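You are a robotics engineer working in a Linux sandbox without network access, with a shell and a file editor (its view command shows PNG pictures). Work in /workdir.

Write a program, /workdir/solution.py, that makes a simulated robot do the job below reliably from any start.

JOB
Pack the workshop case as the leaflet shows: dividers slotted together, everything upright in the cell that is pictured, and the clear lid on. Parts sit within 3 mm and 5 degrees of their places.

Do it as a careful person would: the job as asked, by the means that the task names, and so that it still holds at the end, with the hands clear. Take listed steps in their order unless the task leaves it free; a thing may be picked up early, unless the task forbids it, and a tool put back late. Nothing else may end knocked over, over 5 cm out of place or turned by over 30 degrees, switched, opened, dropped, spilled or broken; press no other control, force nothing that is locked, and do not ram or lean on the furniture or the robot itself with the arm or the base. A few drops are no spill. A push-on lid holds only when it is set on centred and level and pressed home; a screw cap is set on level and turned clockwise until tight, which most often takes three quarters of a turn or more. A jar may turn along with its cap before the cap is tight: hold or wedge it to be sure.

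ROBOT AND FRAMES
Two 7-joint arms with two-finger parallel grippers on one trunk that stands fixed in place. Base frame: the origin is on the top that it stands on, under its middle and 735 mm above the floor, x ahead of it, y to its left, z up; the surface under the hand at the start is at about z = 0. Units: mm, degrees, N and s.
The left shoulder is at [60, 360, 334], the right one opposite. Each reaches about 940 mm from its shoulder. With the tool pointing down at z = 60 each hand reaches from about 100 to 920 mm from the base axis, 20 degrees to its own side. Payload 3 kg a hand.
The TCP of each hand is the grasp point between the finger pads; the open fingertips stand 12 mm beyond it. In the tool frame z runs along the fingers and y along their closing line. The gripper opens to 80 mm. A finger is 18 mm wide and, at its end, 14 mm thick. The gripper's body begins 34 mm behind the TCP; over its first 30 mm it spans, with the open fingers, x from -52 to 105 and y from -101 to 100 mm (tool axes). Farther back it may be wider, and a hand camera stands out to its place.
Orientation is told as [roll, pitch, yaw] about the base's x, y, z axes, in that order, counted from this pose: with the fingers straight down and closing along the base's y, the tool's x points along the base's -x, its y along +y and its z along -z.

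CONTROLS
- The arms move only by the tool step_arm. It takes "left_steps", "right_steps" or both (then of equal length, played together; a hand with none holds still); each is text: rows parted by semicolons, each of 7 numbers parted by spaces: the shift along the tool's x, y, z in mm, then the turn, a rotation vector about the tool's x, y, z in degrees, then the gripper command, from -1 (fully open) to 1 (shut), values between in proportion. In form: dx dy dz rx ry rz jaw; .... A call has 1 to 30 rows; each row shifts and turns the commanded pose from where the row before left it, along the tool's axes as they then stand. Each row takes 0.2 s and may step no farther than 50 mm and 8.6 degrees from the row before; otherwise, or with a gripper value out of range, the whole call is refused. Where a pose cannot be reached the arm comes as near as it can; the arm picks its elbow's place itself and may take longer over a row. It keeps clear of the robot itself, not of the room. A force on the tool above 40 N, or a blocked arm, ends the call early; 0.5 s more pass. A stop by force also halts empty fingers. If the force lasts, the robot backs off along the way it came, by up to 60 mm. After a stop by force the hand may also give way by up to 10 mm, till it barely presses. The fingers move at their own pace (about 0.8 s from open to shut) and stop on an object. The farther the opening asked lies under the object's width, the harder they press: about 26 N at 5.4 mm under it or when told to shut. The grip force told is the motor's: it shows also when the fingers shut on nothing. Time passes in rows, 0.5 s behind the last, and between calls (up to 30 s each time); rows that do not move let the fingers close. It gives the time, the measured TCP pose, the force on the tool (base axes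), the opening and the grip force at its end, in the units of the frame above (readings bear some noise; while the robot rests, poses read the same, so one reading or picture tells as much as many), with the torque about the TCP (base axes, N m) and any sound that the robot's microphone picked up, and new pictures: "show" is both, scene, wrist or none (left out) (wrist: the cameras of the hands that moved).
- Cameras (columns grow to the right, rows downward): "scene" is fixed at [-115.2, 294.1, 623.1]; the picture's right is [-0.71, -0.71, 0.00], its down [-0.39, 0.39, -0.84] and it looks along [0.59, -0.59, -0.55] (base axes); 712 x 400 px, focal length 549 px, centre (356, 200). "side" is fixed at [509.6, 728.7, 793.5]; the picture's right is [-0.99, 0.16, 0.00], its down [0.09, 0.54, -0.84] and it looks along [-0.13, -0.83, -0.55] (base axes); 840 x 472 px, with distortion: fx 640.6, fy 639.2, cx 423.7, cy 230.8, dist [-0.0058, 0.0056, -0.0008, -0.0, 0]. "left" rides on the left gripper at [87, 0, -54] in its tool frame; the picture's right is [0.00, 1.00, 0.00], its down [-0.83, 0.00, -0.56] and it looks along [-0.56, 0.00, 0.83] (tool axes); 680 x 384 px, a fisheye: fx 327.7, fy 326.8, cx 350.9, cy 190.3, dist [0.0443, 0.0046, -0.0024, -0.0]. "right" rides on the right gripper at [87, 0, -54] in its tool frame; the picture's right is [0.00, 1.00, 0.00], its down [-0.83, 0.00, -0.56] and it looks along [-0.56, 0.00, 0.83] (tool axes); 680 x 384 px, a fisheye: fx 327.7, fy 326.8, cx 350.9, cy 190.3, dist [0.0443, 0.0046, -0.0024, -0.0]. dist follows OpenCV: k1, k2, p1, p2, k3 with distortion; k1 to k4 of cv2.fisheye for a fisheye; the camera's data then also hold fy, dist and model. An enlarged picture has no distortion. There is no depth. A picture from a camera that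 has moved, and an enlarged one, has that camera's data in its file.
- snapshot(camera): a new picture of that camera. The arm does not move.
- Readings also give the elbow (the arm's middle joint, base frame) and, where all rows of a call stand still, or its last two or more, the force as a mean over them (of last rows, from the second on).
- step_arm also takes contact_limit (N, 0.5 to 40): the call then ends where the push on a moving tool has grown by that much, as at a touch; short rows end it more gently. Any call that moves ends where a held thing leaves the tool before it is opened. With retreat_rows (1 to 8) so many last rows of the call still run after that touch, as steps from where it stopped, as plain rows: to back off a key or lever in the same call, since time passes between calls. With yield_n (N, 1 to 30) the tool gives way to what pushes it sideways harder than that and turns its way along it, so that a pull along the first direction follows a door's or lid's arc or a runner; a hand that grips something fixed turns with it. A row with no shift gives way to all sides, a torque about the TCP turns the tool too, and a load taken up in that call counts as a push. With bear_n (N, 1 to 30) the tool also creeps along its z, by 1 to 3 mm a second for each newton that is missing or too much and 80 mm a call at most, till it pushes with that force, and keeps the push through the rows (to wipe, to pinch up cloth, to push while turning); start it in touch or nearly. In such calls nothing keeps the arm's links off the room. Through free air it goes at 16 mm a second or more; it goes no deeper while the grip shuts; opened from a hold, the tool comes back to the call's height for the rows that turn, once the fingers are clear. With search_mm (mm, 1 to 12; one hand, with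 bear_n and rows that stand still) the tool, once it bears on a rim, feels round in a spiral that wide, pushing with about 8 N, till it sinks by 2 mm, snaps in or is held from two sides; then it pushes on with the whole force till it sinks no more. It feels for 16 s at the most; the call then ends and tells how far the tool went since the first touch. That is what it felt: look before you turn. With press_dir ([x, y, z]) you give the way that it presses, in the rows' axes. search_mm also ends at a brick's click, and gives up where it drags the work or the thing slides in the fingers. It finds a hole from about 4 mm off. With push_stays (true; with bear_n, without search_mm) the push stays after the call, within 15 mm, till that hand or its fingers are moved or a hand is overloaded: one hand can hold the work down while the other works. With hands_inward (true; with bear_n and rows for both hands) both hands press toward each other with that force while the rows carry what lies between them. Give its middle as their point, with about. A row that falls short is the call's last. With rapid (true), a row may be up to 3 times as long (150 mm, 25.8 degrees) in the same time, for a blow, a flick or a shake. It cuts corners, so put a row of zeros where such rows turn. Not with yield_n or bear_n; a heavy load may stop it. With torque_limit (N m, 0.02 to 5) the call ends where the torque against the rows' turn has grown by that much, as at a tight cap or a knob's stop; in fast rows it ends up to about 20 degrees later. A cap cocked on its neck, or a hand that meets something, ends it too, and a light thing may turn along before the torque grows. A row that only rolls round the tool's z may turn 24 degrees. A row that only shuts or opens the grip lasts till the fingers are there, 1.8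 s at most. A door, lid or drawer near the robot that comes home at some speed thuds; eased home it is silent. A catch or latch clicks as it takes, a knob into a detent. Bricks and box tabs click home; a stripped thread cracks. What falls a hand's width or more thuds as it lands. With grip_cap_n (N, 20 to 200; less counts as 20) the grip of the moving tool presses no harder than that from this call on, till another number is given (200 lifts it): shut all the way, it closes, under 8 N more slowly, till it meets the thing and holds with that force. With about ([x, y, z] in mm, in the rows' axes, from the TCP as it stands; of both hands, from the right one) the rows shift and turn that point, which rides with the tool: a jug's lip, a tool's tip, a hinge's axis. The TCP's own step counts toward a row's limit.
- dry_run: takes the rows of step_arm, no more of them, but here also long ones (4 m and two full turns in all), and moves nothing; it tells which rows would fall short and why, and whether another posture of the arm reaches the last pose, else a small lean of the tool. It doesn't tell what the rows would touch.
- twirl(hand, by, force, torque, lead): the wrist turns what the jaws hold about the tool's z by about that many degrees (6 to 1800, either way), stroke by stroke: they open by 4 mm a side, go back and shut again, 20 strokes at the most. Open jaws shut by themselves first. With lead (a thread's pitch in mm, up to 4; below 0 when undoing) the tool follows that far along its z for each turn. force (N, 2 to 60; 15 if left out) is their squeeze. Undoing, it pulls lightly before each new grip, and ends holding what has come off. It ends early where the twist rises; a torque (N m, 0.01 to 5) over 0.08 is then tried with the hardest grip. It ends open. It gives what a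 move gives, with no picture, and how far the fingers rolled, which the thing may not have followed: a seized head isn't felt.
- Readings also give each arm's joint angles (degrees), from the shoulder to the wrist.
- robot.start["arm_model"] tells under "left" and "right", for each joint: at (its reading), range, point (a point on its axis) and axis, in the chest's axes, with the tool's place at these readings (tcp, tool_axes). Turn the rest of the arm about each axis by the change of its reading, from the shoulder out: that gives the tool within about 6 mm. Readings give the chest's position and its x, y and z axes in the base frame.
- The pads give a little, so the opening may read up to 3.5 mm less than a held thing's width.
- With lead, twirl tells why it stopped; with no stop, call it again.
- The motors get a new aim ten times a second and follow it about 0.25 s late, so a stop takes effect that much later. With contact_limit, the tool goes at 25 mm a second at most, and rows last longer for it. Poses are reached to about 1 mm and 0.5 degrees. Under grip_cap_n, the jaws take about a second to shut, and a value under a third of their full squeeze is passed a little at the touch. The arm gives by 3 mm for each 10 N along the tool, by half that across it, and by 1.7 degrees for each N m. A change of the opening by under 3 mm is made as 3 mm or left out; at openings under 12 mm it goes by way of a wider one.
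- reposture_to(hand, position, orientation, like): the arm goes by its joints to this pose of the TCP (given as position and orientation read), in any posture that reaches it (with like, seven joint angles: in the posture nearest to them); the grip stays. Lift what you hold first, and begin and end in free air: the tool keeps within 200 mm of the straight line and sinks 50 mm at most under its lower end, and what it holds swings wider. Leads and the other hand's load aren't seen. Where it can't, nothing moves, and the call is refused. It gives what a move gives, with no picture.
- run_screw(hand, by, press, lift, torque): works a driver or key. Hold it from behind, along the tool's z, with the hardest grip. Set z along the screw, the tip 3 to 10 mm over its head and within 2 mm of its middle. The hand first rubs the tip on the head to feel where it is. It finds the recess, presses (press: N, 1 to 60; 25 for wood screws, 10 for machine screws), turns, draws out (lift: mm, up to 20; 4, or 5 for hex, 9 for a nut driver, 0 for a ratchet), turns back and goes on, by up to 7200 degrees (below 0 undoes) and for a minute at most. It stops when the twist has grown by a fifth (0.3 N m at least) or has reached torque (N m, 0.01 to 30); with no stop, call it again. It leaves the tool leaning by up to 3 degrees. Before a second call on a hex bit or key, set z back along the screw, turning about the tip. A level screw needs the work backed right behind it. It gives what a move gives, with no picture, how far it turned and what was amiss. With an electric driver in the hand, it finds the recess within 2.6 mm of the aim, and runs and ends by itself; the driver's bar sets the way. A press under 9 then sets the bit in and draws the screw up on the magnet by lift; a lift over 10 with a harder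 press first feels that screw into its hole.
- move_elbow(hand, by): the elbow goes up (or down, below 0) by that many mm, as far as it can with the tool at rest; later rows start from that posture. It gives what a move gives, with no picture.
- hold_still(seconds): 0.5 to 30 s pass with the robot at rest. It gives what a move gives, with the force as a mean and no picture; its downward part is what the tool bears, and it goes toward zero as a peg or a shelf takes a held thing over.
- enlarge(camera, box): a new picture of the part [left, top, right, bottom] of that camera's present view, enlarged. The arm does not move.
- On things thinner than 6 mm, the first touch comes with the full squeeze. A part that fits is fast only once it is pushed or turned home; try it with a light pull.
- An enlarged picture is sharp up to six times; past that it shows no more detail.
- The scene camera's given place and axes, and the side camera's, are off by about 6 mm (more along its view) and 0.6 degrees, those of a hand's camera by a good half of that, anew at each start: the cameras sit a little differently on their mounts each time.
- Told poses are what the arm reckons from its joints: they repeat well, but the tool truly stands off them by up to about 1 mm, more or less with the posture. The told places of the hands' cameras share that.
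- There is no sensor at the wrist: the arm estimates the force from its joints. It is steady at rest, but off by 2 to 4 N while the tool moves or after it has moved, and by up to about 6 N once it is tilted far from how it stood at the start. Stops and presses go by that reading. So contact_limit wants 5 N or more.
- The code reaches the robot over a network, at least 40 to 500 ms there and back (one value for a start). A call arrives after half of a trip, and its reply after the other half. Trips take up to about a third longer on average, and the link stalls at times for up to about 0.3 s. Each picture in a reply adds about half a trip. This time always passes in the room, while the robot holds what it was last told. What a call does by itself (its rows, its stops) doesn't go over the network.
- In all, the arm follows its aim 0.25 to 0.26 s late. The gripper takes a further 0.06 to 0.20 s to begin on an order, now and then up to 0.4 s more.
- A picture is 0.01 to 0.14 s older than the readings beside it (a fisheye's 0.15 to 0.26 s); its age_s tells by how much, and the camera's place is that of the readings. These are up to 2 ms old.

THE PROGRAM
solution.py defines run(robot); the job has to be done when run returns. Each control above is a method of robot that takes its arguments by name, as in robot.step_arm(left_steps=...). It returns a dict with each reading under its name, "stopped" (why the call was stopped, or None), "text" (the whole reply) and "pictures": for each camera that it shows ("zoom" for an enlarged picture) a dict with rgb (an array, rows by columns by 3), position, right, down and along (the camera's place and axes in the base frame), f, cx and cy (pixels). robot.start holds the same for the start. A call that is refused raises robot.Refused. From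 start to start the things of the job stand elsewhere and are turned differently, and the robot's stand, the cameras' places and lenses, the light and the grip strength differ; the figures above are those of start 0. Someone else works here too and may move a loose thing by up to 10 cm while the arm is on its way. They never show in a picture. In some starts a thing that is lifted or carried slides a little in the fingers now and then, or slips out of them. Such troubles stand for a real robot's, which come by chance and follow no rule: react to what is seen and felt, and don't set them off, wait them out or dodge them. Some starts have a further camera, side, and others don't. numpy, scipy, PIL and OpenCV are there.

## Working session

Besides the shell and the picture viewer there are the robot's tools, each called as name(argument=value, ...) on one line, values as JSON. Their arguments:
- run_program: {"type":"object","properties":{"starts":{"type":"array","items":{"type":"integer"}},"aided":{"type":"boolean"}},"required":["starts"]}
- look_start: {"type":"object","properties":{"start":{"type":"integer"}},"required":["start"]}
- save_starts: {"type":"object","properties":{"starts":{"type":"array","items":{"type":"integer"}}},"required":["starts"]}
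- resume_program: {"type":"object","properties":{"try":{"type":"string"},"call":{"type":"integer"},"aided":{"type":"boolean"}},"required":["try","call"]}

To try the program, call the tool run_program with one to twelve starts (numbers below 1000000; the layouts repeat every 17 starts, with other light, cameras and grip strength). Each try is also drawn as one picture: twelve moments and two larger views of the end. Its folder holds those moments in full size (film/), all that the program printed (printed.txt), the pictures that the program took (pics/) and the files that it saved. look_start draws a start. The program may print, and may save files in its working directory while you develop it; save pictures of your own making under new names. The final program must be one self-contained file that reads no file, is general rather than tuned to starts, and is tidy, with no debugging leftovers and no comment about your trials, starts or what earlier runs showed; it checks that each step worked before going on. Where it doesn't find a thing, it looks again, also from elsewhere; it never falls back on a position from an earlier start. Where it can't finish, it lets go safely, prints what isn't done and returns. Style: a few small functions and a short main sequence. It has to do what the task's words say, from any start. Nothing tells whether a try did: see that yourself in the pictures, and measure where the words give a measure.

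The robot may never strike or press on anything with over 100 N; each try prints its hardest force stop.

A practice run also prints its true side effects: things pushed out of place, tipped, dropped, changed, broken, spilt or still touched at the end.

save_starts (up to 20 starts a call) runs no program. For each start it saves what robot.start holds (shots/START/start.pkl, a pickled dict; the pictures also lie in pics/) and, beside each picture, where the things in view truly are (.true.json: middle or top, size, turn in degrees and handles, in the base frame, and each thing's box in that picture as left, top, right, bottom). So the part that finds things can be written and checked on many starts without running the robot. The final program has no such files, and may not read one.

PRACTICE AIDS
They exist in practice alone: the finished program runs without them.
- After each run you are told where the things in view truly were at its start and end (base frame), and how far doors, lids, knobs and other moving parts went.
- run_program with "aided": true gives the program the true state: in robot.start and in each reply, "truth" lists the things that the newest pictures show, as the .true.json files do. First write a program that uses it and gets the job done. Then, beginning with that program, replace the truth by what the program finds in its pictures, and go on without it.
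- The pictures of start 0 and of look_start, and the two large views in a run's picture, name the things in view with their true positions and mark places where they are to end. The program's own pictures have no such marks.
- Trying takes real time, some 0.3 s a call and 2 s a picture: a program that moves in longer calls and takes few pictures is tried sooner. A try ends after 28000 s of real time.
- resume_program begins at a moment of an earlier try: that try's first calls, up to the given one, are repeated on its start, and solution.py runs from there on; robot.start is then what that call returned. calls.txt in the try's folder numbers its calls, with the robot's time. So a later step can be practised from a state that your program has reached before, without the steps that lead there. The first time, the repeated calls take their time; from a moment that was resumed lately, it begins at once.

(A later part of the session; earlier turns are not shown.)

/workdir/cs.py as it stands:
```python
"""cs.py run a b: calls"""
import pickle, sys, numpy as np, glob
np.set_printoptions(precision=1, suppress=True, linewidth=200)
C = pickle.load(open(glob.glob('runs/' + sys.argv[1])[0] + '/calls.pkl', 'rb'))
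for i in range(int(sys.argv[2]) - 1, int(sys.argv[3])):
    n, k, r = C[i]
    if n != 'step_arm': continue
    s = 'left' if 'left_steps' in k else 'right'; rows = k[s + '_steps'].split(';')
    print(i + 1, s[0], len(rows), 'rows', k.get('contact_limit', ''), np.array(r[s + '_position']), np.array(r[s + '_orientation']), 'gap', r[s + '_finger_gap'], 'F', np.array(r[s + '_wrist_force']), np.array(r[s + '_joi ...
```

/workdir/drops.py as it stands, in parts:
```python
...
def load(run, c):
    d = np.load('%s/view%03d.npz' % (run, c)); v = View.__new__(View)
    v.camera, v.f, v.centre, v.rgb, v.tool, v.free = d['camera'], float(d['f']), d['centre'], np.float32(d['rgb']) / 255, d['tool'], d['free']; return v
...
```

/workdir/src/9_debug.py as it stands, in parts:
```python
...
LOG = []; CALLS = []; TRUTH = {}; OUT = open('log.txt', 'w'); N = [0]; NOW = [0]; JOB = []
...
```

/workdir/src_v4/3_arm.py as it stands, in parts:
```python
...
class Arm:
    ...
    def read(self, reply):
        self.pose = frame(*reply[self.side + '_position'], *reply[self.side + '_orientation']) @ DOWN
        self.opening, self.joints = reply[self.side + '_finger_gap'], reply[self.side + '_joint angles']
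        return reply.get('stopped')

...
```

run_program(starts=[341,342,343,344,345,358,359,361,346,347,348,349], aided=true)

```text
start 341: the program ran to its end; ended at 648 s after 462 calls; force stops 0; side effects: none; picture: runs/044_start341/film.png
truly, at the start (base frame, mm): workshop case middle [250.0, -363.0, 25.0], turned -89.0 degrees; long divider middle [343.0, -197.0, 22.0], turned 1.0 degrees; short divider middle [397.0, -146.0, 22.0], turned 1.0 degrees; short divider middle [396.0, -96.0, 22.0], turned 1.0 degrees; short divider middle [262.0, -148.0, 22.0], turned 1.0 degrees; pink note cube middle [437.0, -541.0, 31.0], turned -89.0 degrees; yellow note cube middle [273.0, -625.0, 31.0], turned -89.0 degrees; green note cube middle [187.0, -544.0, 31.0], turned -89.0 degrees; blue note cube middle [438.0, -623.0, 31.0], turned -89.0 degrees; pin tub middle [355.0, -624.0, 31.0], turned -89.0 degrees; timer middle [272.0, -543.0, 28.0], turned -89.0 degrees; magnet tub middle [171.0, -96.0, 31.0], turned -89.0 degrees; red sticker roll middle [354.0, -542.0, 19.0], turned -89.0 degrees; green sticker roll middle [188.0, -626.0, 19.0], turned -89.0 degrees; clear lid middle [410.0, -361.0, 37.0], turned -89.0 degrees; blue ink cartridge middle [487.0, 15.0, 60.0], turned -90.0 degrees
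truly, at the end (base frame, mm): workshop case middle [273.0, -364.0, 25.0], turned -89.0 degrees; long divider middle [274.0, -364.0, 28.0], turned -89.0 degrees; short divider middle [273.0, -308.0, 28.0], turned 1.0 degrees; short divider middle [275.0, -421.0, 28.0], turned 1.0 degrees; short divider middle [274.0, -364.0, 28.0], turned 1.0 degrees; pink note cube middle [300.0, -280.0, 37.0], turned -89.0 degrees; yellow note cube middle [300.0, -337.0, 37.0], turned -179.0 degrees; green note cube middle [302.0, -392.0, 37.0], turned -88.0 degrees; blue note cube middle [304.0, -448.0, 37.0], turned 91.0 degrees; pin tub middle [244.0, -281.0, 37.0], turned -137.0 degrees; timer middle [244.0, -337.0, 34.0], turned -89.0 degrees; magnet tub middle [245.0, -449.0, 37.0], turned -88.0 degrees; red sticker roll middle [247.0, -394.0, 25.0], turned -88.0 degrees; green sticker roll middle [245.0, -394.0, 47.0], turned -88.0 degrees; clear lid middle [274.0, -364.0, 63.0], turned -89.0 degrees; red barrel middle [487.0, 265.0, 55.0], turned -90.0 degrees
The case is packed and its lid is on.

start 342: the program ran to its end; ended at 894 s after 475 calls; force stops 0; side effects: none; picture: runs/044_start342/film.png
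truly, at the start (base frame, mm): workshop case middle [287.0, -369.0, 25.0], turned -89.0 degrees; long divider middle [379.0, -203.0, 22.0], turned 1.0 degrees; short divider middle [433.0, -152.0, 22.0], turned 1.0 degrees; short divider middle [432.0, -102.0, 22.0], turned 1.0 degrees; short divider middle [298.0, -154.0, 22.0], turned 1.0 degrees; pink note cube middle [475.0, -546.0, 31.0], turned -89.0 degrees; yellow note cube middle [312.0, -631.0, 31.0], turned -89.0 degrees; green note cube middle [225.0, -550.0, 31.0], turned -89.0 degrees; blue note cube middle [477.0, -628.0, 31.0], turned -89.0 degrees; pin tub middle [394.0, -629.0, 31.0], turned -89.0 degrees; timer middle [310.0, -549.0, 28.0], turned -89.0 degrees; magnet tub middle [207.0, -103.0, 31.0], turned -89.0 degrees; red sticker roll middle [392.0, -547.0, 19.0], turned -89.0 degrees; green sticker roll middle [227.0, -632.0, 19.0], turned -89.0 degrees; clear lid middle [447.0, -366.0, 37.0], turned -89.0 degrees; blue ink cartridge middle [487.0, 15.0, 60.0], turned -90.0 degrees
truly, at the end (base frame, mm): workshop case middle [285.0, -369.0, 25.0], turned -89.0 degrees; long divider middle [286.0, -369.0, 28.0], turned -89.0 degrees; short divider middle [286.0, -425.0, 28.0], turned 1.0 degrees; short divider middle [286.0, -370.0, 28.0], turned 1.0 degrees; short divider middle [285.0, -313.0, 28.0], turned 1.0 degrees; pink note cube middle [311.0, -285.0, 37.0], turned -89.0 degrees; yellow note cube middle [314.0, -343.0, 37.0], turned -178.0 degrees; green note cube middle [314.0, -397.0, 37.0], turned -89.0 degrees; blue note cube middle [315.0, -453.0, 37.0], turned 91.0 degrees; pin tub middle [257.0, -286.0, 37.0], turned -118.0 degrees; timer middle [257.0, -342.0,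 34.0], turned -89.0 degrees; magnet tub middle [259.0, -454.0, 37.0], turned -86.0 degrees; red sticker roll middle [259.0, -398.0, 25.0], turned -88.0 degrees; green sticker roll middle [259.0, -398.0, 47.0], turned -88.0 degrees; clear lid middle [286.0, -369.0, 63.0], turned -89.0 degrees; red barrel middle [487.0, 265.0, 55.0], turned -90.0 degrees
The case is packed and its lid is on.

start 343: the program ran to its end; ended at 779 s after 450 calls; force stops 0; side effects: none; picture: runs/044_start343/film.png
truly, at the start (base frame, mm): workshop case middle [298.0, -374.0, 25.0], turned -88.0 degrees; long divider middle [389.0, -207.0, 22.0], turned 2.0 degrees; short divider middle [442.0, -155.0, 22.0], turned 2.0 degrees; short divider middle [441.0, -105.0, 22.0], turned 2.0 degrees; short divider middle [307.0, -159.0, 22.0], turned 2.0 degrees; pink note cube middle [488.0, -549.0, 31.0], turned -88.0 degrees; yellow note cube middle [326.0, -636.0, 31.0], turned -88.0 degrees; green note cube middle [238.0, -556.0, 31.0], turned -88.0 degrees; blue note cube middle [490.0, -631.0, 31.0], turned -88.0 degrees; pin tub middle [407.0, -633.0, 31.0], turned -88.0 degrees; timer middle [323.0, -554.0, 28.0], turned -88.0 degrees; magnet tub middle [216.0, -109.0, 31.0], turned -88.0 degrees; red sticker roll middle [405.0, -551.0, 19.0], turned -88.0 degrees; green sticker roll middle [241.0, -638.0, 19.0], turned -88.0 degrees; clear lid middle [458.0, -370.0, 37.0], turned -88.0 degrees; blue ink cartridge middle [487.0, 15.0, 60.0], turned -90.0 degrees
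truly, at the end (base frame, mm): workshop case middle [297.0, -376.0, 25.0], turned -89.0 degrees; long divider middle [297.0, -376.0, 28.0], turned -89.0 degrees; short divider middle [297.0, -376.0, 28.0], turned 1.0 degrees; short divider middle [297.0, -320.0, 28.0], turned 1.0 degrees; short divider middle [298.0, -432.0, 28.0], turned 1.0 degrees; pink note cube middle [325.0, -292.0, 37.0], turned -90.0 degrees; yellow note cube middle [325.0, -348.0, 37.0], turned -180.0 degrees; green note cube middle [326.0, -404.0, 37.0], turned -90.0 degrees; blue note cube middle [327.0, -460.0, 37.0], turned -179.0 degrees; pin tub middle [268.0, -292.0, 37.0], turned -135.0 degrees; timer middle [268.0, -349.0, 34.0], turned -89.0 degrees; magnet tub middle [270.0, -460.0, 37.0], turned -85.0 degrees; red sticker roll middle [271.0, -405.0, 25.0], turned -90.0 degrees; green sticker roll middle [270.0, -404.0, 47.0], turned -106.0 degrees; clear lid middle [297.0, -376.0, 63.0], turned -89.0 degrees; red barrel middle [487.0, 265.0, 55.0], turned -90.0 degrees
the blue cube is not where it was looked for
The case is packed and its lid is on.

start 344: the program ran to its end; ended at 637 s after 461 calls; force stops 0; side effects: none; picture: runs/044_start344/film.png
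truly, at the start (base frame, mm): workshop case middle [263.0, -375.0, 25.0], turned -88.0 degrees; long divider middle [353.0, -207.0, 22.0], turned 2.0 degrees; short divider middle [407.0, -156.0, 22.0], turned 2.0 degrees; short divider middle [406.0, -106.0, 22.0], turned 2.0 degrees; short divider middle [272.0, -160.0, 22.0], turned 2.0 degrees; pink note cube middle [453.0, -550.0, 31.0], turned -88.0 degrees; yellow note cube middle [291.0, -636.0, 31.0], turned -88.0 degrees; green note cube middle [203.0, -557.0, 31.0], turned -88.0 degrees; blue note cube middle [456.0, -632.0, 31.0], turned -88.0 degrees; pin tub middle [373.0, -634.0, 31.0], turned -88.0 degrees; timer middle [288.0, -554.0, 28.0], turned -88.0 degrees; magnet tub middle [181.0, -109.0, 31.0], turned -88.0 degrees; red sticker roll middle [370.0, -552.0, 19.0], turned -88.0 degrees; green sticker roll middle [206.0, -639.0, 19.0], turned -88.0 degrees; clear lid middle [423.0, -370.0, 37.0], turned -88.0 degrees; blue ink cartridge middle [487.0, 15.0, 60.0], turned -90.0 degrees
truly, at the end (base frame, mm): workshop case middle [282.0, -374.0, 25.0], turned -89.0 degrees; long divider middle [282.0, -374.0, 28.0], turned -89.0 degrees; short divider middle [282.0, -374.0, 28.0], turned 1.0 degrees; short divider middle [283.0, -430.0, 28.0], turned 1.0 degrees; short divider middle [281.0, -318.0, 28.0], turned 1.0 degrees; pink note cube middle [309.0, -289.0, 37.0], turned -89.0 degrees; yellow note cube middle [309.0, -345.0, 37.0], turned -179.0 degrees; green note cube middle [311.0, -401.0, 37.0], turned -88.0 degrees; blue note cube middle [313.0, -456.0, 37.0], turned 92.0 degrees; pin tub middle [252.0, -290.0, 37.0], turned -117.0 degrees; timer middle [252.0, -346.0,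 34.0], turned -89.0 degrees; magnet tub middle [255.0, -462.0, 37.0], turned -91.0 degrees; red sticker roll middle [255.0, -403.0, 25.0], turned -87.0 degrees; green sticker roll middle [255.0, -402.0, 47.0], turned -105.0 degrees; clear lid middle [282.0, -374.0, 63.0], turned -89.0 degrees; red barrel middle [487.0, 265.0, 55.0], turned -90.0 degrees
The case is packed and its lid is on.

start 345: the program ran to its end; ended at 1040 s after 585 calls; force stops 0; side effects: none; picture: runs/044_start345/film.png
truly, at the start (base frame, mm): workshop case middle [290.0, -374.0, 25.0], turned -89.0 degrees; long divider middle [382.0, -208.0, 22.0], turned 1.0 degrees; short divider middle [436.0, -157.0, 22.0], turned 1.0 degrees; short divider middle [435.0, -107.0, 22.0], turned 1.0 degrees; short divider middle [301.0, -159.0, 22.0], turned 1.0 degrees; pink note cube middle [478.0, -551.0, 31.0], turned -89.0 degrees; yellow note cube middle [315.0, -636.0, 31.0], turned -89.0 degrees; green note cube middle [228.0, -556.0, 31.0], turned -89.0 degrees; blue note cube middle [480.0, -633.0, 31.0], turned -89.0 degrees; pin tub middle [397.0, -635.0, 31.0], turned -89.0 degrees; timer middle [313.0, -554.0, 28.0], turned -89.0 degrees; magnet tub middle [210.0, -108.0, 31.0], turned -89.0 degrees; red sticker roll middle [395.0, -553.0, 19.0], turned -89.0 degrees; green sticker roll middle [230.0, -638.0, 19.0], turned -89.0 degrees; clear lid middle [450.0, -372.0, 37.0], turned -89.0 degrees; blue ink cartridge middle [487.0, 15.0, 60.0], turned -90.0 degrees
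truly, at the end (base frame, mm): workshop case middle [287.0, -376.0, 25.0], turned -90.0 degrees; long divider middle [287.0, -376.0, 28.0], turned -90.0 degrees; short divider middle [287.0, -376.0, 28.0], turned 0.0 degrees; short divider middle [287.0, -320.0, 28.0], turned 0.0 degrees; short divider middle [288.0, -432.0, 28.0], turned 0.0 degrees; pink note cube middle [314.0, -291.0, 37.0], turned -89.0 degrees; yellow note cube middle [315.0, -348.0, 37.0], turned -180.0 degrees; green note cube middle [315.0, -403.0, 37.0], turned -90.0 degrees; blue note cube middle [315.0, -459.0, 37.0], turned 90.0 degrees; pin tub middle [260.0, -291.0, 37.0], turned -134.0 degrees; timer middle [258.0, -347.0, 34.0], turned -89.0 degrees; magnet tub middle [258.0, -460.0, 37.0], turned -89.0 degrees; red sticker roll middle [259.0, -404.0, 25.0], turned -95.0 degrees; green sticker roll middle [260.0, -404.0, 47.0], turned -106.0 degrees; clear lid middle [287.0, -375.0, 63.0], turned -90.0 degrees; red barrel middle [487.0, 265.0, 55.0], turned -90.0 degrees
the right arm did not get where it should: stopped in row 2 (right hand): the held thing left the tool; the commanded pose is now the measured one
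the pink cube has left the hand
the green cube has left the hand
the green cube has left the hand
The case is packed and its lid is on.

start 358: the program ran to its end; ended at 665 s after 460 calls; force stops 0; side effects: none; picture: runs/044_start358/film.png
truly, at the start (base frame, mm): workshop case middle [250.0, -363.0, 25.0], turned -89.0 degrees; long divider middle [343.0, -197.0, 22.0], turned 1.0 degrees; short divider middle [397.0, -146.0, 22.0], turned 1.0 degrees; short divider middle [396.0, -96.0, 22.0], turned 1.0 degrees; short divider middle [262.0, -148.0, 22.0], turned 1.0 degrees; pink note cube middle [437.0, -541.0, 31.0], turned -89.0 degrees; yellow note cube middle [273.0, -625.0, 31.0], turned -89.0 degrees; green note cube middle [187.0, -544.0, 31.0], turned -89.0 degrees; blue note cube middle [438.0, -623.0, 31.0], turned -89.0 degrees; pin tub middle [355.0, -624.0, 31.0], turned -89.0 degrees; timer middle [272.0, -543.0, 28.0], turned -89.0 degrees; magnet tub middle [171.0, -96.0, 31.0], turned -89.0 degrees; red sticker roll middle [354.0, -542.0, 19.0], turned -89.0 degrees; green sticker roll middle [188.0, -626.0, 19.0], turned -89.0 degrees; clear lid middle [410.0, -361.0, 37.0], turned -89.0 degrees; blue ink cartridge middle [487.0, 15.0, 60.0], turned -90.0 degrees
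truly, at the end (base frame, mm): workshop case middle [272.0, -364.0, 25.0], turned -89.0 degrees; long divider middle [273.0, -364.0, 28.0], turned -89.0 degrees; short divider middle [273.0, -364.0, 28.0], turned 1.0 degrees; short divider middle [274.0, -419.0, 28.0], turned 1.0 degrees; short divider middle [271.0, -307.0, 28.0], turned 1.0 degrees; pink note cube middle [300.0, -279.0, 37.0], turned -89.0 degrees; yellow note cube middle [301.0, -334.0, 37.0], turned -180.0 degrees; green note cube middle [301.0, -391.0, 37.0], turned -89.0 degrees; blue note cube middle [302.0, -446.0, 37.0], turned 91.0 degrees; pin tub middle [243.0, -280.0, 37.0], turned -118.0 degrees; timer middle [244.0, -336.0, 34.0], turned -89.0 degrees; magnet tub middle [247.0, -448.0, 37.0], turned -90.0 degrees; red sticker roll middle [245.0, -392.0, 25.0], turned -88.0 degrees; green sticker roll middle [245.0, -392.0, 47.0], turned -89.0 degrees; clear lid middle [273.0, -363.0, 63.0], turned -89.0 degrees; red barrel middle [487.0, 265.0, 55.0], turned -90.0 degrees
The case is packed and its lid is on.

start 359: the program ran to its end; ended at 733 s after 478 calls; force stops 0; side effects: none; picture: runs/044_start359/film.png
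truly, at the start (base frame, mm): workshop case middle [287.0, -369.0, 25.0], turned -89.0 degrees; long divider middle [379.0, -203.0, 22.0], turned 1.0 degrees; short divider middle [433.0, -152.0, 22.0], turned 1.0 degrees; short divider middle [432.0, -102.0, 22.0], turned 1.0 degrees; short divider middle [298.0, -154.0, 22.0], turned 1.0 degrees; pink note cube middle [475.0, -546.0, 31.0], turned -89.0 degrees; yellow note cube middle [312.0, -631.0, 31.0], turned -89.0 degrees; green note cube middle [225.0, -550.0, 31.0], turned -89.0 degrees; blue note cube middle [477.0, -628.0, 31.0], turned -89.0 degrees; pin tub middle [394.0, -629.0, 31.0], turned -89.0 degrees; timer middle [310.0, -549.0, 28.0], turned -89.0 degrees; magnet tub middle [207.0, -103.0, 31.0], turned -89.0 degrees; red sticker roll middle [392.0, -547.0, 19.0], turned -89.0 degrees; green sticker roll middle [227.0, -632.0, 19.0], turned -89.0 degrees; clear lid middle [447.0, -366.0, 37.0], turned -89.0 degrees; blue ink cartridge middle [487.0, 15.0, 60.0], turned -90.0 degrees
truly, at the end (base frame, mm): workshop case middle [287.0, -370.0, 25.0], turned -89.0 degrees; long divider middle [287.0, -370.0, 28.0], turned -89.0 degrees; short divider middle [287.0, -314.0, 28.0], turned 1.0 degrees; short divider middle [287.0, -370.0, 28.0], turned 1.0 degrees; short divider middle [288.0, -425.0, 28.0], turned 1.0 degrees; pink note cube middle [314.0, -285.0, 37.0], turned -89.0 degrees; yellow note cube middle [315.0, -342.0, 37.0], turned -179.0 degrees; green note cube middle [316.0, -397.0, 37.0], turned -90.0 degrees; blue note cube middle [315.0, -453.0, 37.0], turned -179.0 degrees; pin tub middle [258.0, -286.0, 37.0], turned -118.0 degrees; timer middle [258.0, -342.0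, 34.0], turned -89.0 degrees; magnet tub middle [260.0, -455.0, 37.0], turned -92.0 degrees; red sticker roll middle [260.0, -398.0, 25.0], turned -88.0 degrees; green sticker roll middle [260.0, -398.0, 47.0], turned -104.0 degrees; clear lid middle [286.0, -370.0, 63.0], turned -89.0 degrees; red barrel middle [487.0, 265.0, 55.0], turned -90.0 degrees
the fingers did not close on the blue cube
The case is packed and its lid is on.

start 361: the program ran to its end; ended at 734 s after 459 calls; force stops 0; side effects: none; picture: runs/044_start361/film.png
truly, at the start (base frame, mm): workshop case middle [263.0, -375.0, 25.0], turned -88.0 degrees; long divider middle [353.0, -207.0, 22.0], turned 2.0 degrees; short divider middle [407.0, -156.0, 22.0], turned 2.0 degrees; short divider middle [406.0, -106.0, 22.0], turned 2.0 degrees; short divider middle [272.0, -160.0, 22.0], turned 2.0 degrees; pink note cube middle [453.0, -550.0, 31.0], turned -88.0 degrees; yellow note cube middle [291.0, -636.0, 31.0], turned -88.0 degrees; green note cube middle [204.0, -557.0, 31.0], turned -88.0 degrees; blue note cube middle [456.0, -631.0, 31.0], turned -88.0 degrees; pin tub middle [373.0, -634.0, 31.0], turned -88.0 degrees; timer middle [289.0, -554.0, 28.0], turned -88.0 degrees; magnet tub middle [181.0, -109.0, 31.0], turned -88.0 degrees; red sticker roll middle [370.0, -552.0, 19.0], turned -88.0 degrees; green sticker roll middle [206.0, -639.0, 19.0], turned -88.0 degrees; clear lid middle [423.0, -370.0, 37.0], turned -88.0 degrees; blue ink cartridge middle [487.0, 15.0, 60.0], turned -90.0 degrees
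truly, at the end (base frame, mm): workshop case middle [282.0, -376.0, 25.0], turned -89.0 degrees; long divider middle [282.0, -376.0, 28.0], turned -89.0 degrees; short divider middle [283.0, -375.0, 28.0], turned 1.0 degrees; short divider middle [283.0, -431.0, 28.0], turned 1.0 degrees; short divider middle [282.0, -319.0, 28.0], turned 1.0 degrees; pink note cube middle [309.0, -291.0, 37.0], turned -89.0 degrees; yellow note cube middle [309.0, -346.0, 37.0], turned -179.0 degrees; green note cube middle [310.0, -403.0, 37.0], turned -87.0 degrees; blue note cube middle [312.0, -459.0, 37.0], turned 91.0 degrees; pin tub middle [253.0, -293.0, 37.0], turned -118.0 degrees; timer middle [253.0, -348.0, 34.0], turned -89.0 degrees; magnet tub middle [256.0, -461.0, 37.0], turned -86.0 degrees; red sticker roll middle [254.0, -404.0, 25.0], turned -89.0 degrees; green sticker roll middle [254.0, -404.0, 47.0], turned -92.0 degrees; clear lid middle [282.0, -375.0, 63.0], turned -89.0 degrees; red barrel middle [487.0, 265.0, 55.0], turned -90.0 degrees
The case is packed and its lid is on.

start 346: the program ran to its end; ended at 1199 s after 657 calls; force stops 0; side effects: none; picture: runs/044_start346/film.png
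truly, at the start (base frame, mm): workshop case middle [307.0, -370.0, 25.0], turned -90.0 degrees; long divider middle [402.0, -205.0, 22.0], turned 0.0 degrees; short divider middle [457.0, -155.0, 22.0], turned 0.0 degrees; short divider middle [457.0, -105.0, 22.0], turned 0.0 degrees; short divider middle [322.0, -155.0, 22.0], turned 0.0 degrees; pink note cube middle [492.0, -550.0, 31.0], turned -90.0 degrees; yellow note cube middle [327.0, -632.0, 31.0], turned -90.0 degrees; green note cube middle [242.0, -550.0, 31.0], turned -90.0 degrees; blue note cube middle [492.0, -632.0, 31.0], turned -90.0 degrees; pin tub middle [409.0, -632.0, 31.0], turned -90.0 degrees; timer middle [327.0, -550.0, 28.0], turned -90.0 degrees; magnet tub middle [232.0, -102.0, 31.0], turned -90.0 degrees; red sticker roll middle [409.0, -550.0, 19.0], turned -90.0 degrees; green sticker roll middle [242.0, -632.0, 19.0], turned -90.0 degrees; clear lid middle [467.0, -370.0, 37.0], turned -90.0 degrees; blue ink cartridge middle [487.0, 15.0, 60.0], turned -90.0 degrees
truly, at the end (base frame, mm): workshop case middle [305.0, -371.0, 25.0], turned -90.0 degrees; long divider middle [305.0, -371.0, 28.0], turned -90.0 degrees; short divider middle [305.0, -371.0, 28.0], turned -1.0 degrees; short divider middle [305.0, -427.0, 28.0], turned -1.0 degrees; short divider middle [306.0, -316.0, 28.0], turned 0.0 degrees; pink note cube middle [333.0, -287.0, 37.0], turned -90.0 degrees; yellow note cube middle [334.0, -343.0, 37.0], turned -91.0 degrees; green note cube middle [332.0, -399.0, 37.0], turned -91.0 degrees; blue note cube middle [332.0, -455.0, 37.0], turned -1.0 degrees; pin tub middle [278.0, -287.0, 37.0], turned -121.0 degrees; timer middle [276.0, -344.0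, 34.0], turned -91.0 degrees; magnet tub middle [275.0, -455.0, 37.0], turned -91.0 degrees; red sticker roll middle [277.0, -398.0, 25.0], turned -91.0 degrees; green sticker roll middle [277.0, -398.0, 47.0], turned -116.0 degrees; clear lid middle [305.0, -371.0, 63.0], turned -91.0 degrees; red barrel middle [487.0, 265.0, 55.0], turned -90.0 degrees
the green cube has left the hand
the blue cube has left the hand
the blue cube has left the hand
the right arm did not get where it should: stopped in row 2 (right hand): the held thing left the tool; the commanded pose is now the measured one
the green roll has left the hand
The case is packed and its lid is on.

start 347: the program ran to its end; ended at 665 s after 466 calls; force stops 0; side effects: none; picture: runs/044_start347/film.png
truly, at the start (base frame, mm): workshop case middle [307.0, -370.0, 25.0], turned -90.0 degrees; long divider middle [402.0, -205.0, 22.0], turned 0.0 degrees; short divider middle [457.0, -155.0, 22.0], turned 0.0 degrees; short divider middle [457.0, -105.0, 22.0], turned 0.0 degrees; short divider middle [322.0, -155.0, 22.0], turned 0.0 degrees; pink note cube middle [492.0, -550.0, 31.0], turned -90.0 degrees; yellow note cube middle [327.0, -632.0, 31.0], turned -90.0 degrees; green note cube middle [242.0, -550.0, 31.0], turned -90.0 degrees; blue note cube middle [492.0, -632.0, 31.0], turned -90.0 degrees; pin tub middle [409.0, -632.0, 31.0], turned -90.0 degrees; timer middle [327.0, -550.0, 28.0], turned -90.0 degrees; magnet tub middle [232.0, -102.0, 31.0], turned -90.0 degrees; red sticker roll middle [409.0, -550.0, 19.0], turned -90.0 degrees; green sticker roll middle [242.0, -632.0, 19.0], turned -90.0 degrees; clear lid middle [467.0, -370.0, 37.0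], turned -90.0 degrees; blue ink cartridge middle [487.0, 15.0, 60.0], turned -90.0 degrees
truly, at the end (base frame, mm): workshop case middle [305.0, -370.0, 25.0], turned -90.0 degrees; long divider middle [305.0, -370.0, 28.0], turned -90.0 degrees; short divider middle [305.0, -314.0, 28.0], turned 0.0 degrees; short divider middle [305.0, -370.0, 28.0], turned 0.0 degrees; short divider middle [305.0, -426.0, 28.0], turned 0.0 degrees; pink note cube middle [332.0, -286.0, 37.0], turned -90.0 degrees; yellow note cube middle [333.0, -343.0, 37.0], turned -90.0 degrees; green note cube middle [333.0, -398.0, 37.0], turned -90.0 degrees; blue note cube middle [331.0, -454.0, 37.0], turned 0.0 degrees; pin tub middle [278.0, -285.0, 37.0], turned -121.0 degrees; timer middle [277.0, -341.0, 34.0], turned -90.0 degrees; magnet tub middle [275.0, -453.0, 37.0], turned -89.0 degrees; red sticker roll middle [277.0, -398.0, 25.0], turned -92.0 degrees; green sticker roll middle [276.0, -397.0, 47.0], turned -123.0 degrees; clear lid middle [305.0, -370.0, 63.0], turned -90.0 degrees; red barrel middle [487.0, 265.0, 55.0], turned -90.0 degrees
the red roll is not where it was looked for
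The case is packed and its lid is on.

start 348: the program ran to its end; ended at 750 s after 498 calls; force stops 0; side effects: none; picture: runs/044_start348/film.png
truly, at the start (base frame, mm): workshop case middle [307.0, -370.0, 25.0], turned -90.0 degrees; long divider middle [402.0, -205.0, 22.0], turned 0.0 degrees; short divider middle [457.0, -155.0, 22.0], turned 0.0 degrees; short divider middle [457.0, -105.0, 22.0], turned 0.0 degrees; short divider middle [322.0, -155.0, 22.0], turned 0.0 degrees; pink note cube middle [492.0, -550.0, 31.0], turned -90.0 degrees; yellow note cube middle [327.0, -632.0, 31.0], turned -90.0 degrees; green note cube middle [242.0, -550.0, 31.0], turned -90.0 degrees; blue note cube middle [492.0, -632.0, 31.0], turned -90.0 degrees; pin tub middle [409.0, -632.0, 31.0], turned -90.0 degrees; timer middle [327.0, -550.0, 28.0], turned -90.0 degrees; magnet tub middle [232.0, -102.0, 31.0], turned -90.0 degrees; red sticker roll middle [409.0, -550.0, 19.0], turned -90.0 degrees; green sticker roll middle [242.0, -632.0, 19.0], turned -90.0 degrees; clear lid middle [467.0, -370.0, 37.0], turned -90.0 degrees; blue ink cartridge middle [487.0, 15.0, 60.0], turned -90.0 degrees
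truly, at the end (base frame, mm): workshop case middle [306.0, -372.0, 25.0], turned -90.0 degrees; long divider middle [307.0, -372.0, 28.0], turned -90.0 degrees; short divider middle [307.0, -371.0, 28.0], turned 0.0 degrees; short divider middle [306.0, -427.0, 28.0], turned 0.0 degrees; short divider middle [307.0, -315.0, 28.0], turned 0.0 degrees; pink note cube middle [334.0, -287.0, 37.0], turned -90.0 degrees; yellow note cube middle [335.0, -344.0, 37.0], turned -91.0 degrees; green note cube middle [334.0, -400.0, 37.0], turned -91.0 degrees; blue note cube middle [334.0, -456.0, 37.0], turned -1.0 degrees; pin tub middle [278.0, -288.0, 37.0], turned -165.0 degrees; timer middle [278.0, -343.0, 34.0], turned -90.0 degrees; magnet tub middle [278.0, -456.0, 37.0], turned -88.0 degrees; red sticker roll middle [278.0, -399.0, 25.0], turned -90.0 degrees; green sticker roll middle [279.0, -399.0, 47.0], turned -124.0 degrees; clear lid middle [306.0, -371.0, 63.0], turned -90.0 degrees; red barrel middle [487.0, 265.0, 55.0], turned -90.0 degrees
the long divider has left the hand
The case is packed and its lid is on.

start 349: the program ran to its end; ended at 757 s after 451 calls; force stops 0; side effects: none; picture: runs/044_start349/film.png
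truly, at the start (base frame, mm): workshop case middle [307.0, -370.0, 25.0], turned -90.0 degrees; long divider middle [402.0, -205.0, 22.0], turned 0.0 degrees; short divider middle [457.0, -155.0, 22.0], turned 0.0 degrees; short divider middle [457.0, -105.0, 22.0], turned 0.0 degrees; short divider middle [322.0, -155.0, 22.0], turned 0.0 degrees; pink note cube middle [492.0, -550.0, 31.0], turned -90.0 degrees; yellow note cube middle [327.0, -632.0, 31.0], turned -90.0 degrees; green note cube middle [242.0, -550.0, 31.0], turned -90.0 degrees; blue note cube middle [492.0, -632.0, 31.0], turned -90.0 degrees; pin tub middle [409.0, -632.0, 31.0], turned -90.0 degrees; timer middle [327.0, -550.0, 28.0], turned -90.0 degrees; magnet tub middle [232.0, -102.0, 31.0], turned -90.0 degrees; red sticker roll middle [409.0, -550.0, 19.0], turned -90.0 degrees; green sticker roll middle [242.0, -632.0, 19.0], turned -90.0 degrees; clear lid middle [467.0, -370.0, 37.0], turned -90.0 degrees; blue ink cartridge middle [487.0, 15.0, 60.0], turned -90.0 degrees
truly, at the end (base frame, mm): workshop case middle [307.0, -371.0, 25.0], turned -89.0 degrees; long divider middle [307.0, -371.0, 28.0], turned -90.0 degrees; short divider middle [307.0, -315.0, 28.0], turned 1.0 degrees; short divider middle [307.0, -371.0, 28.0], turned 1.0 degrees; short divider middle [308.0, -428.0, 28.0], turned 1.0 degrees; pink note cube middle [334.0, -287.0, 37.0], turned -89.0 degrees; yellow note cube middle [335.0, -343.0, 37.0], turned -89.0 degrees; green note cube middle [335.0, -400.0, 37.0], turned -87.0 degrees; blue note cube middle [335.0, -456.0, 37.0], turned 2.0 degrees; pin tub middle [278.0, -287.0, 37.0], turned -135.0 degrees; timer middle [279.0, -343.0, 34.0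], turned -89.0 degrees; magnet tub middle [279.0, -455.0, 37.0], turned -90.0 degrees; red sticker roll middle [281.0, -400.0, 25.0], turned -90.0 degrees; green sticker roll middle [280.0, -400.0, 47.0], turned -107.0 degrees; clear lid middle [307.0, -371.0, 63.0], turned -90.0 degrees; red barrel middle [487.0, 265.0, 55.0], turned -90.0 degrees
The case is packed and its lid is on.
```

```bash
cd /workdir && cat > v/res.py <<'EOF'
import glob, re, sys, collections
import numpy as np
R = collections.defaultdict(list)
for g in sys.argv[1:]:
  for run in sorted(glob.glob('runs/' + g)):
    try: L = open(run + '/log.txt').read().split('\n')
    except Exception: continue
    name = None
    for l in L:
        m = re.match(r'put_in \[call (\d+) t \d+\] \w+ (.*) gap.* drop (\S+)', l)
        if m: name, call, drop = m[2], m[1], m[3]
        m = re.match(r' +note result \[(.*)\]', l)
        if m and name:
            v = np.array(m[1].split(), float); R[name].append((np.hypot(v[0], v[1]), v, run[5:], call, drop)); name = None
for k, v in R.items():
    d = np.array([x[0] for x in v]); V = np.array([x[1] for x in v])
    print('%-14s n %3d mean xy %s sd %s p90 %.1f max %.1f' % (k, len(v), V[:, :2].mean(0).round(1), V[:, :2].std(0).round(1), np.percentile(d, 90), d.max()),
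          [(round(float(x[0]), 1), x[1][:2].tolist(), x[2], x[4]) for x in sorted(v, key=lambda x: -x[0])[:3] if x[0] > 2.3])
EOF
python3 v/res.py '039*' '043*' '044*'; ls runs/044_start344 | grep -v view | head -20; grep -h "note result\|^put_in" runs/044_start344/log.txt | tail -12
```

```text
long divider   n  30 mean xy [0.1 0.2] sd [0.4 0.2] p90 0.7 max 1.4 []
short divider  n  90 mean xy [0.6 0.1] sd [0.2 0.2] p90 0.8 max 1.0 []
pink cube      n  30 mean xy [ 0.2 -0.5] sd [0.5 0.5] p90 1.3 max 1.6 []
yellow cube    n  30 mean xy [ 0.1 -0. ] sd [0.5 0.6] p90 1.2 max 1.6 []
green cube     n  30 mean xy [ 0.2 -0.1] sd [0.4 0.6] p90 1.2 max 1.6 []
blue cube      n  31 mean xy [0.2 0.2] sd [2.4 2.4] p90 1.5 max 18.4 [(18.4, [12.94, 13.12], '039_start204', '15.7')]
pin tub        n  30 mean xy [ 0.2 -0.1] sd [0.5 0.6] p90 1.4 max 1.6 []
timer          n  29 mean xy [ 0.2 -0.5] sd [0.5 0.5] p90 1.3 max 1.7 []
red roll       n  31 mean xy [1.8 2.1] sd [9.2 8. ] p90 6.4 max 66.8 [(66.8, [49.65, 44.72], '043_start9', '27.3'), (13.9, [-12.46, -6.21], '043_start7', '27.4'), (9.7, [6.86, 6.79], '043_start5', '26.7')]
magnet tub     n  27 mean xy [ 0.1 -0.4] sd [0.5 0.8] p90 1.6 max 1.8 []
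green roll     n  27 mean xy [0.1 0.2] sd [0.4 0.7] p90 1.0 max 2.2 []
lid            n  27 mean xy [ 0.2 -0. ] sd [0.4 0.4] p90 0.9 max 1.2 []
calls.pkl
calls.txt
film
film.png
log.pkl
log.txt
pics
printed.txt
solution.py
put_in [call 284 t 409] right pin tub gap 48.1 yaw 31 drop 1.3
   note result [-0.23 -0.22 -0.24  0.5 ]
put_in [call 313 t 444] right timer gap 49.4 yaw 1 drop 17.9
   note result [-0.44 -1.67  0.19  0.68]
put_in [call 340 t 473] right red roll gap 48.3 yaw 1 drop 27.5
   note result [-0.13  0.28  0.04  1.34]
put_in [call 367 t 503] right magnet tub gap 48.3 yaw -14 drop 0.0
   note result [ 0.45 -1.14 -0.03  0.39]
put_in [call 411 t 574] right green roll gap 47.0 yaw 31 drop 4.7
   note result [-0.32 -0.08  0.26  0.62]
put_in [call 439 t 609] left lid gap 14.1 yaw -269 drop 0.0
   note result [ 0.27  0.02 -0.18  0.72]
```

```bash
cd /workdir && awk '/^put_in.*call 367/{f=1} f' runs/044_start344/log.txt | cut -c1-190 | grep -v "changed by as much"; python3 - <<'EOF'
import pickle
C = pickle.load(open('/workdir/runs/044_start344/calls.pkl','rb'))
for i,(n,k,r) in enumerate(C):
    t = r.get('truth')
    if t and i > 365 and n == 'enlarge':
        t = t['things'] if isinstance(t, dict) else t
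        print(i+1, [(x['name'][:8], x['centre'], x['foot_top_z'], x['tilt']) for x in t if 'magnet' in x['name'] or 'case' in x['name']])
        last = t
print([x for x in last if 'magnet' in x['name']])
EOF
```

```text
put_in [call 367 t 503] right magnet tub gap 48.3 yaw -14 drop 0.0
   fit 371 magnet tub [ 258.35 -459.56  115.5     0.24    1.02    1.21] d [ 1.39 -0.81 -1.43  0.14  0.87  0.05] sup 0.81 score 0.00 TRUE [256.0, -458.0] top 117.0 yaw -87.0 tilt 0
   fit 373 case [ 283.04 -375.09   42.11   -0.2     0.07  -88.77] d [ 0.27  0.27  0.11 -0.2   0.07  0.  ] sup 0.88 score 0.00 TRUE [282.0, -374.0] top 42.0 yaw -88.0 tilt 0
   fit 376 magnet tub [ 256.22 -460.66   95.66    0.47   -0.12    1.26] d [-0.06 -0.28  0.32  0.83 -0.38 -0.  ] sup 0.69 score 0.00 TRUE [255.0, -459.0] top 97.0 yaw -87.0 tilt 1
   fit 376 magnet tub [ 256.21 -460.68   95.65    0.53   -0.19    1.26] d [-0.09 -1.3   0.31  0.53 -0.19 -0.01] sup 0.72 score 0.57 TRUE [255.0, -459.0] top 97.0 yaw -87.0 tilt 1
   fit 378 case [ 283.06 -375.24   42.1    -0.24    0.03  -88.78] d [ 0.15  0.01  0.1  -0.24  0.03 -0.01] sup 0.92 score 0.00 TRUE [282.0, -374.0] top 42.0 yaw -88.0 tilt 0
   note left [ 1.17 -0.7  -0.92 -0.39  0.12 -0.03] 0.0
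   fit 385 case [ 283.04 -375.11   42.16   -0.26    0.02  -88.78] d [-0.14 -0.01  0.16 -0.26  0.02  0.  ] sup 0.85 score 0.00 TRUE [282.0, -374.0] top 42.0 yaw -88.0 tilt 0
   fit 385 magnet tub [ 255.79 -460.16   59.11   -0.38    0.41    1.19] d [-1.14 -0.45 -0.15 -0.4   0.14 -0.  ] sup 0.84 score 0.00 TRUE [255.0, -459.0] top 59.0 yaw -87.0 tilt 0
   note result [ 0.45 -1.14 -0.03  0.39]
make_way [call 385 t 521] green roll
pick [call 385 t 521] green roll right yaw -105 lean 0 off [0. 0. 4.] twist 0 gap 62
   fit 388 green roll [ 206.18 -639.6    30.2    -0.02   -0.03    0.  ] d [ 0.93 -0.74  0.12 -0.04 -0.04  0.  ] sup 0.60 score 0.00 TRUE [206.0, -639.0] top 30.0 yaw -88.0 tilt 0
   fit 388 green roll [ 206.18 -639.61   30.19   -0.04   -0.04    0.  ] d [-0.07  0.25  0.11 -0.04 -0.04  0.  ] sup 0.60 score 0.89 TRUE [206.0, -639.0] top 30.0 yaw -88.0 tilt 0
set_down [call 394 t 540] right green roll gap 47.2
pick [call 400 t 552] green roll right yaw 46 lean 44 off [0.   0.   6.88] twist 0 gap 62
   !elbow call 402 reposture_to [79.9, -360.2, 659.9] [-0.6, -11.1, 0.3, 144.8, 0.2, 66.2, -0.8]
   fit 405 green roll [ 206.73 -626.26   29.88   -0.      0.      4.03] d [ 0.85 -0.42 -0.12 -0.    0.    2.81] sup 0.83 score 0.00 TRUE [207.0, -625.0] top 30.0 yaw -88.0 tilt 0
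put_in [call 411 t 574] right green roll gap 47.0 yaw 31 drop 4.7
   fit 415 green roll [ 256.73 -404.04   95.15   -0.72    0.47  -14.05] d [ 0.63 -0.27  0.68 -0.78  0.12 -0.  ] sup 0.86 score 0.00 TRUE [256.0, -403.0] top 95.0 yaw -105.0 tilt 0
   fit 417 case [ 282.62 -374.97   41.69   -0.16   -0.13  -88.78] d [-0.15 -0.42 -0.31 -0.16 -0.13  0.  ] sup 0.71 score 0.00 TRUE [282.0, -374.0] top 42.0 yaw -88.0 tilt 0
   fit 420 green roll [ 255.09 -403.45   71.96   -0.02    0.47  -13.49] d [ 0.23 -0.12 -0.29  0.1   0.4   0.  ] sup 0.88 score 0.21 TRUE [255.0, -403.0] top 72.0 yaw -105.0 tilt 1
   fit 422 case [ 282.65 -374.98   41.96   -0.16    0.04  -88.75] d [ 0.01  0.03 -0.04 -0.16  0.04  0.02] sup 0.75 score 0.00 TRUE [282.0, -374.0] top 42.0 yaw -88.0 tilt 0
   note left [-0.4  -0.16  4.65 -0.02  0.31  0.26] 5.093761780012741
   fit 429 case [ 282.5  -375.06   41.9    -0.07   -0.23  -88.77] d [ 0.08 -0.15 -0.1  -0.07 -0.23 -0.02] sup 0.65 score 0.19 TRUE [282.0, -374.0] top 42.0 yaw -88.0 tilt 0
   fit 429 case [ 282.5  -375.06   41.9    -0.07   -0.23  -88.77] d [ 0.08 -0.15 -0.1  -0.07 -0.23 -0.02] sup 0.65 score 0.35 TRUE [282.0, -374.0] top 42.0 yaw -88.0 tilt 0
   fit 429 green roll [ 255.04 -403.27   58.37    0.02    0.44  -13.51] d [-0.16  0.29  0.32  0.26  0.42  0.  ] sup 0.98 score 0.00 TRUE [255.0, -402.0] top 58.0 yaw -105.0 tilt 0
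   note result [-0.32 -0.08  0.26  0.62]
pick [call 429 t 589] lid left yaw -269 lean 16 off [ 0.    0.   -3.98] twist 0 gap 26
   fit 433 lid [ 423.16 -370.53   64.72    0.01   -0.11   91.59] d [ 0.67 -0.2  -0.82  0.25 -0.17  0.16] sup 0.67 score 0.00 TRUE [423.0, -370.0] top 65.0 yaw -88.0 tilt 0
   fit 433 lid [ 423.17 -370.56   64.71    0.06   -0.14   91.59] d [ 0.64 -0.22 -0.83  0.06 -0.14  0.16] sup 0.78 score 0.62 TRUE [423.0, -370.0] top 65.0 yaw -88.0 tilt 0
put_in [call 439 t 609] left lid gap 14.1 yaw -269 drop 0.0
   fit 443 lid [ 282.61 -374.74  128.61   -0.05    0.55   90.99] d [-0.19 -0.1  -0.6  -0.01  0.09 -0.32] sup 0.76 score 0.00 TRUE [283.0, -375.0] top 131.0 yaw -89.0 tilt 1
   fit 443 lid [ 282.62 -374.8   128.65   -0.02    0.5    91.  ] d [ 0.76  0.87 -0.56 -0.02  0.5  -0.32] sup 0.76 score 0.42 TRUE [283.0, -375.0] top 131.0 yaw -89.0 tilt 1
   fit 445 case [ 282.09 -374.11   41.88   -0.11    0.02  -88.55] d [-0.96 -0.39 -0.12 -0.11  0.02  0.22] sup 0.57 score 0.00 TRUE [282.0, -374.0] top 42.0 yaw -88.0 tilt 0
   fit 448 lid [ 281.85 -373.97  106.87   -0.03   -0.29   91.5 ] d [ 0.12  0.06  0.26  0.02 -0.05  0.  ] sup 0.76 score 0.25 TRUE [282.0, -374.0] top 108.0 yaw -88.0 tilt 0
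   fit 448 lid [ 281.87 -373.96  106.86   -0.     -0.28   91.5 ] d [ 0.14  0.04  0.26 -0.   -0.28  0.  ] sup 0.76 score 0.49 TRUE [282.0, -374.0] top 108.0 yaw -88.0 tilt 0
   fit 450 case [ 281.76 -373.9    41.75   -0.1     0.01  -88.59] d [-0.22 -0.33 -0.25 -0.1   0.01 -0.05] sup 0.63 score 0.00 TRUE [282.0, -374.0] top 42.0 yaw -88.0 tilt 0
   note left [ 0.25  0.07 -0.08 -0.02  0.02 -0.14] 0.0
   fit 458 lid [ 281.87 -374.17   90.3     0.12   -0.12   91.23] d [-0.27 -0.02 -0.45  0.02 -0.11  0.06] sup 0.67 score 0.23 TRUE [282.0, -374.0] top 91.0 yaw -89.0 tilt 0
   fit 458 lid [ 281.87 -374.17   90.3     0.12   -0.12   91.23] d [ 0.73 -0.04 -0.45  0.12 -0.12  0.06] sup 0.67 score 0.64 TRUE [282.0, -374.0] top 91.0 yaw -89.0 tilt 0
   note result [ 0.27  0.02 -0.18  0.72]
END t 637.1 calls 461 real 765
371 [('workshop', [282.0, -374.0, 25.0], [8.0, 42.0], 0), ('magnet t', [256.0, -458.0, 94.0], [72.0, 117.0], 0)]
373 [('workshop', [282.0, -374.0, 25.0], [8.0, 42.0], 0), ('magnet t', [256.0, -458.0, 94.0], [72.0, 117.0], 0)]
376 [('workshop', [282.0, -374.0, 25.0], [8.0, 42.0], 0), ('magnet t', [255.0, -459.0, 74.0], [51.0, 97.0], 1)]
378 [('workshop', [282.0, -374.0, 25.0], [8.0, 42.0], 0), ('magnet t', [255.0, -459.0, 74.0], [51.0, 97.0], 1)]
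385 [('workshop', [282.0, -374.0, 25.0], [8.0, 42.0], 0), ('magnet t', [255.0, -459.0, 37.0], [14.0, 59.0], 0)]
388 [('workshop', [282.0, -374.0, 25.0], [8.0, 42.0], 0), ('magnet t', [255.0, -459.0, 37.0], [14.0, 59.0], 0)]
405 [('workshop', [282.0, -374.0, 25.0], [8.0, 42.0], 0), ('magnet t', [255.0, -459.0, 37.0], [14.0, 59.0], 0)]
415 [('workshop', [282.0, -374.0, 25.0], [8.0, 42.0], 0), ('magnet t', [255.0, -459.0, 37.0], [14.0, 59.0], 0)]
417 [('workshop', [282.0, -374.0, 25.0], [8.0, 42.0], 0), ('magnet t', [255.0, -459.0, 37.0], [14.0, 59.0], 0)]
420 [('workshop', [282.0, -374.0, 25.0], [8.0, 42.0], 0), ('magnet t', [255.0, -459.0, 37.0], [14.0, 59.0], 0)]
422 [('workshop', [282.0, -374.0, 25.0], [8.0, 42.0], 0), ('magnet t', [255.0, -459.0, 37.0], [14.0, 59.0], 0)]
429 [('workshop', [282.0, -374.0, 25.0], [8.0, 42.0], 0), ('magnet t', [255.0, -462.0, 37.0], [14.0, 59.0], 0)]
433 [('workshop', [282.0, -374.0, 25.0], [8.0, 42.0], 0), ('magnet t', [255.0, -462.0, 37.0], [14.0, 59.0], 0)]
443 [('workshop', [282.0, -374.0, 25.0], [8.0, 42.0], 0), ('magnet t', [255.0, -462.0, 37.0], [14.0, 59.0], 0)]
445 [('workshop', [282.0, -374.0, 25.0], [8.0, 42.0], 0), ('magnet t', [255.0, -462.0, 37.0], [14.0, 59.0], 0)]
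448 [('workshop', [282.0, -374.0, 25.0], [8.0, 42.0], 0), ('magnet t', [255.0, -462.0, 37.0], [14.0, 59.0], 0)]
450 [('workshop', [282.0, -374.0, 25.0], [8.0, 42.0], 0), ('magnet t', [255.0, -462.0, 37.0], [14.0, 59.0], 0)]
458 [('workshop', [282.0, -374.0, 25.0], [8.0, 42.0], 0), ('magnet t', [255.0, -462.0, 37.0], [14.0, 59.0], 0)]
[{'name': 'magnet tub', 'centre': [255.0, -462.0, 37.0], 'size': [50.0, 50.0, 45.0], 'yaw': -91.0, 'tilt': 0, 'foot_top_z': [14.0, 59.0]}]
```

```bash
cd /workdir && cat > v/fin.py <<'EOF'
"""final true offsets of the parts in aided runs, and when each moved after it was packed"""
import glob, pickle, sys, collections, numpy as np
P = {'pink': (-84, 28), 'yellow': (-28, 28), 'green note': (28, 28), 'blue note': (84, 28), 'pin tub': (-84, -28), 'timer': (-28, -28), 'red sticker': (28, -28), 'green sticker': (28, -28), 'magnet': (84, -28)}
R = collections.defaultdict(list)
for g in sys.argv[1:]:
  for run in sorted(glob.glob('runs/' + g)):
    try: C = pickle.load(open(run + '/calls.pkl', 'rb')); LOG = pickle.load(open(run + '/log.pkl', 'rb'))
    except Exception: continue
    T = {}
    for n, k, r in C:
        t = r.get('truth')
        if t and n == 'enlarge':
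            for x in (t['things'] if isinstance(t, dict) else t): T[x['name']] = x
    if 'clear lid' not in T or abs(T['clear lid']['centre'][2] - 63) > 1: continue
    yaw = np.mean([np.arctan2(x['pose'][1, 0], x['pose'][0, 0]) % np.pi - np.pi for x in LOG if x['name'] == 'case'][-2:])
    c = np.mean([T[k]['centre'][:2] for k in ('workshop case', 'clear lid')], 0)
    rot = np.array([[np.cos(yaw), np.sin(yaw)], [-np.sin(yaw), np.cos(yaw)]])
    for k, p in P.items():
        x = next(v for n, v in T.items() if n.startswith(k))
        R[k].append((rot @ (x['centre'][:2] - c) - p, run[5:]))
for k, v in R.items():
    V = np.array([x[0] for x in v]); d = np.hypot(*V.T)
    print('%-14s n %2d mean %s sd %s max %.1f' % (k, len(v), V.mean(0).round(1), V.std(0).round(1), d.max()), [(x[0].round(1).tolist(), x[1]) for x in v if np.hypot(*x[0]) > 2.3])
EOF
python3 v/fin.py '03[2-8]*' '04[1-4]*'; python3 ov.py 044_start344 v/a.png 422 429; python3 cs.py 044_start344 421 429
```

```text
pink           n 16 mean [ 0.  -0.1] sd [0.4 0.8] max 2.1 []
yellow         n 16 mean [0.2 0.1] sd [0.9 0.7] max 2.7 [([2.5, 1.0], '044_start342')]
green note     n 16 mean [ 0.1 -0.1] sd [0.5 0.6] max 1.5 []
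blue note      n 16 mean [ 0.  -0.2] sd [0.7 0.9] max 1.9 []
pin tub        n 16 mean [-0.   0.4] sd [0.7 0.7] max 1.9 []
timer          n 16 mean [-0.1 -0.4] sd [0.6 0.6] max 1.9 []
red sticker    n 16 mean [0.1 0.5] sd [0.6 0.7] max 1.8 []
green sticker  n 16 mean [0.  0.1] sd [0.7 0.8] max 1.9 []
magnet         n 16 mean [ 0.4 -0.4] sd [0.9 0.9] max 3.5 [([3.3, -1.2], '044_start344')]
423 r 1 rows  [ 254.6 -403.2   75.3] [ 0.6 43.1 31.2] gap 47.0 F [ 0.4 -0.3  1.5]  
424 r 2 rows 6 [ 254.1 -403.2   69.7] [ 1.  43.6 32. ] gap 47.0 F [0.2 1.8 2.2]  
425 r 1 rows  [ 254.2 -403.2   69.6] [ 1.  43.6 32. ] gap 57.1 F [0.4 2.1 2.7]  
427 r 2 rows  [ 254.1 -403.   119.6] [ 1.  43.4 32. ] gap 57.1 F [-1.2  0.2  0.4]  
```

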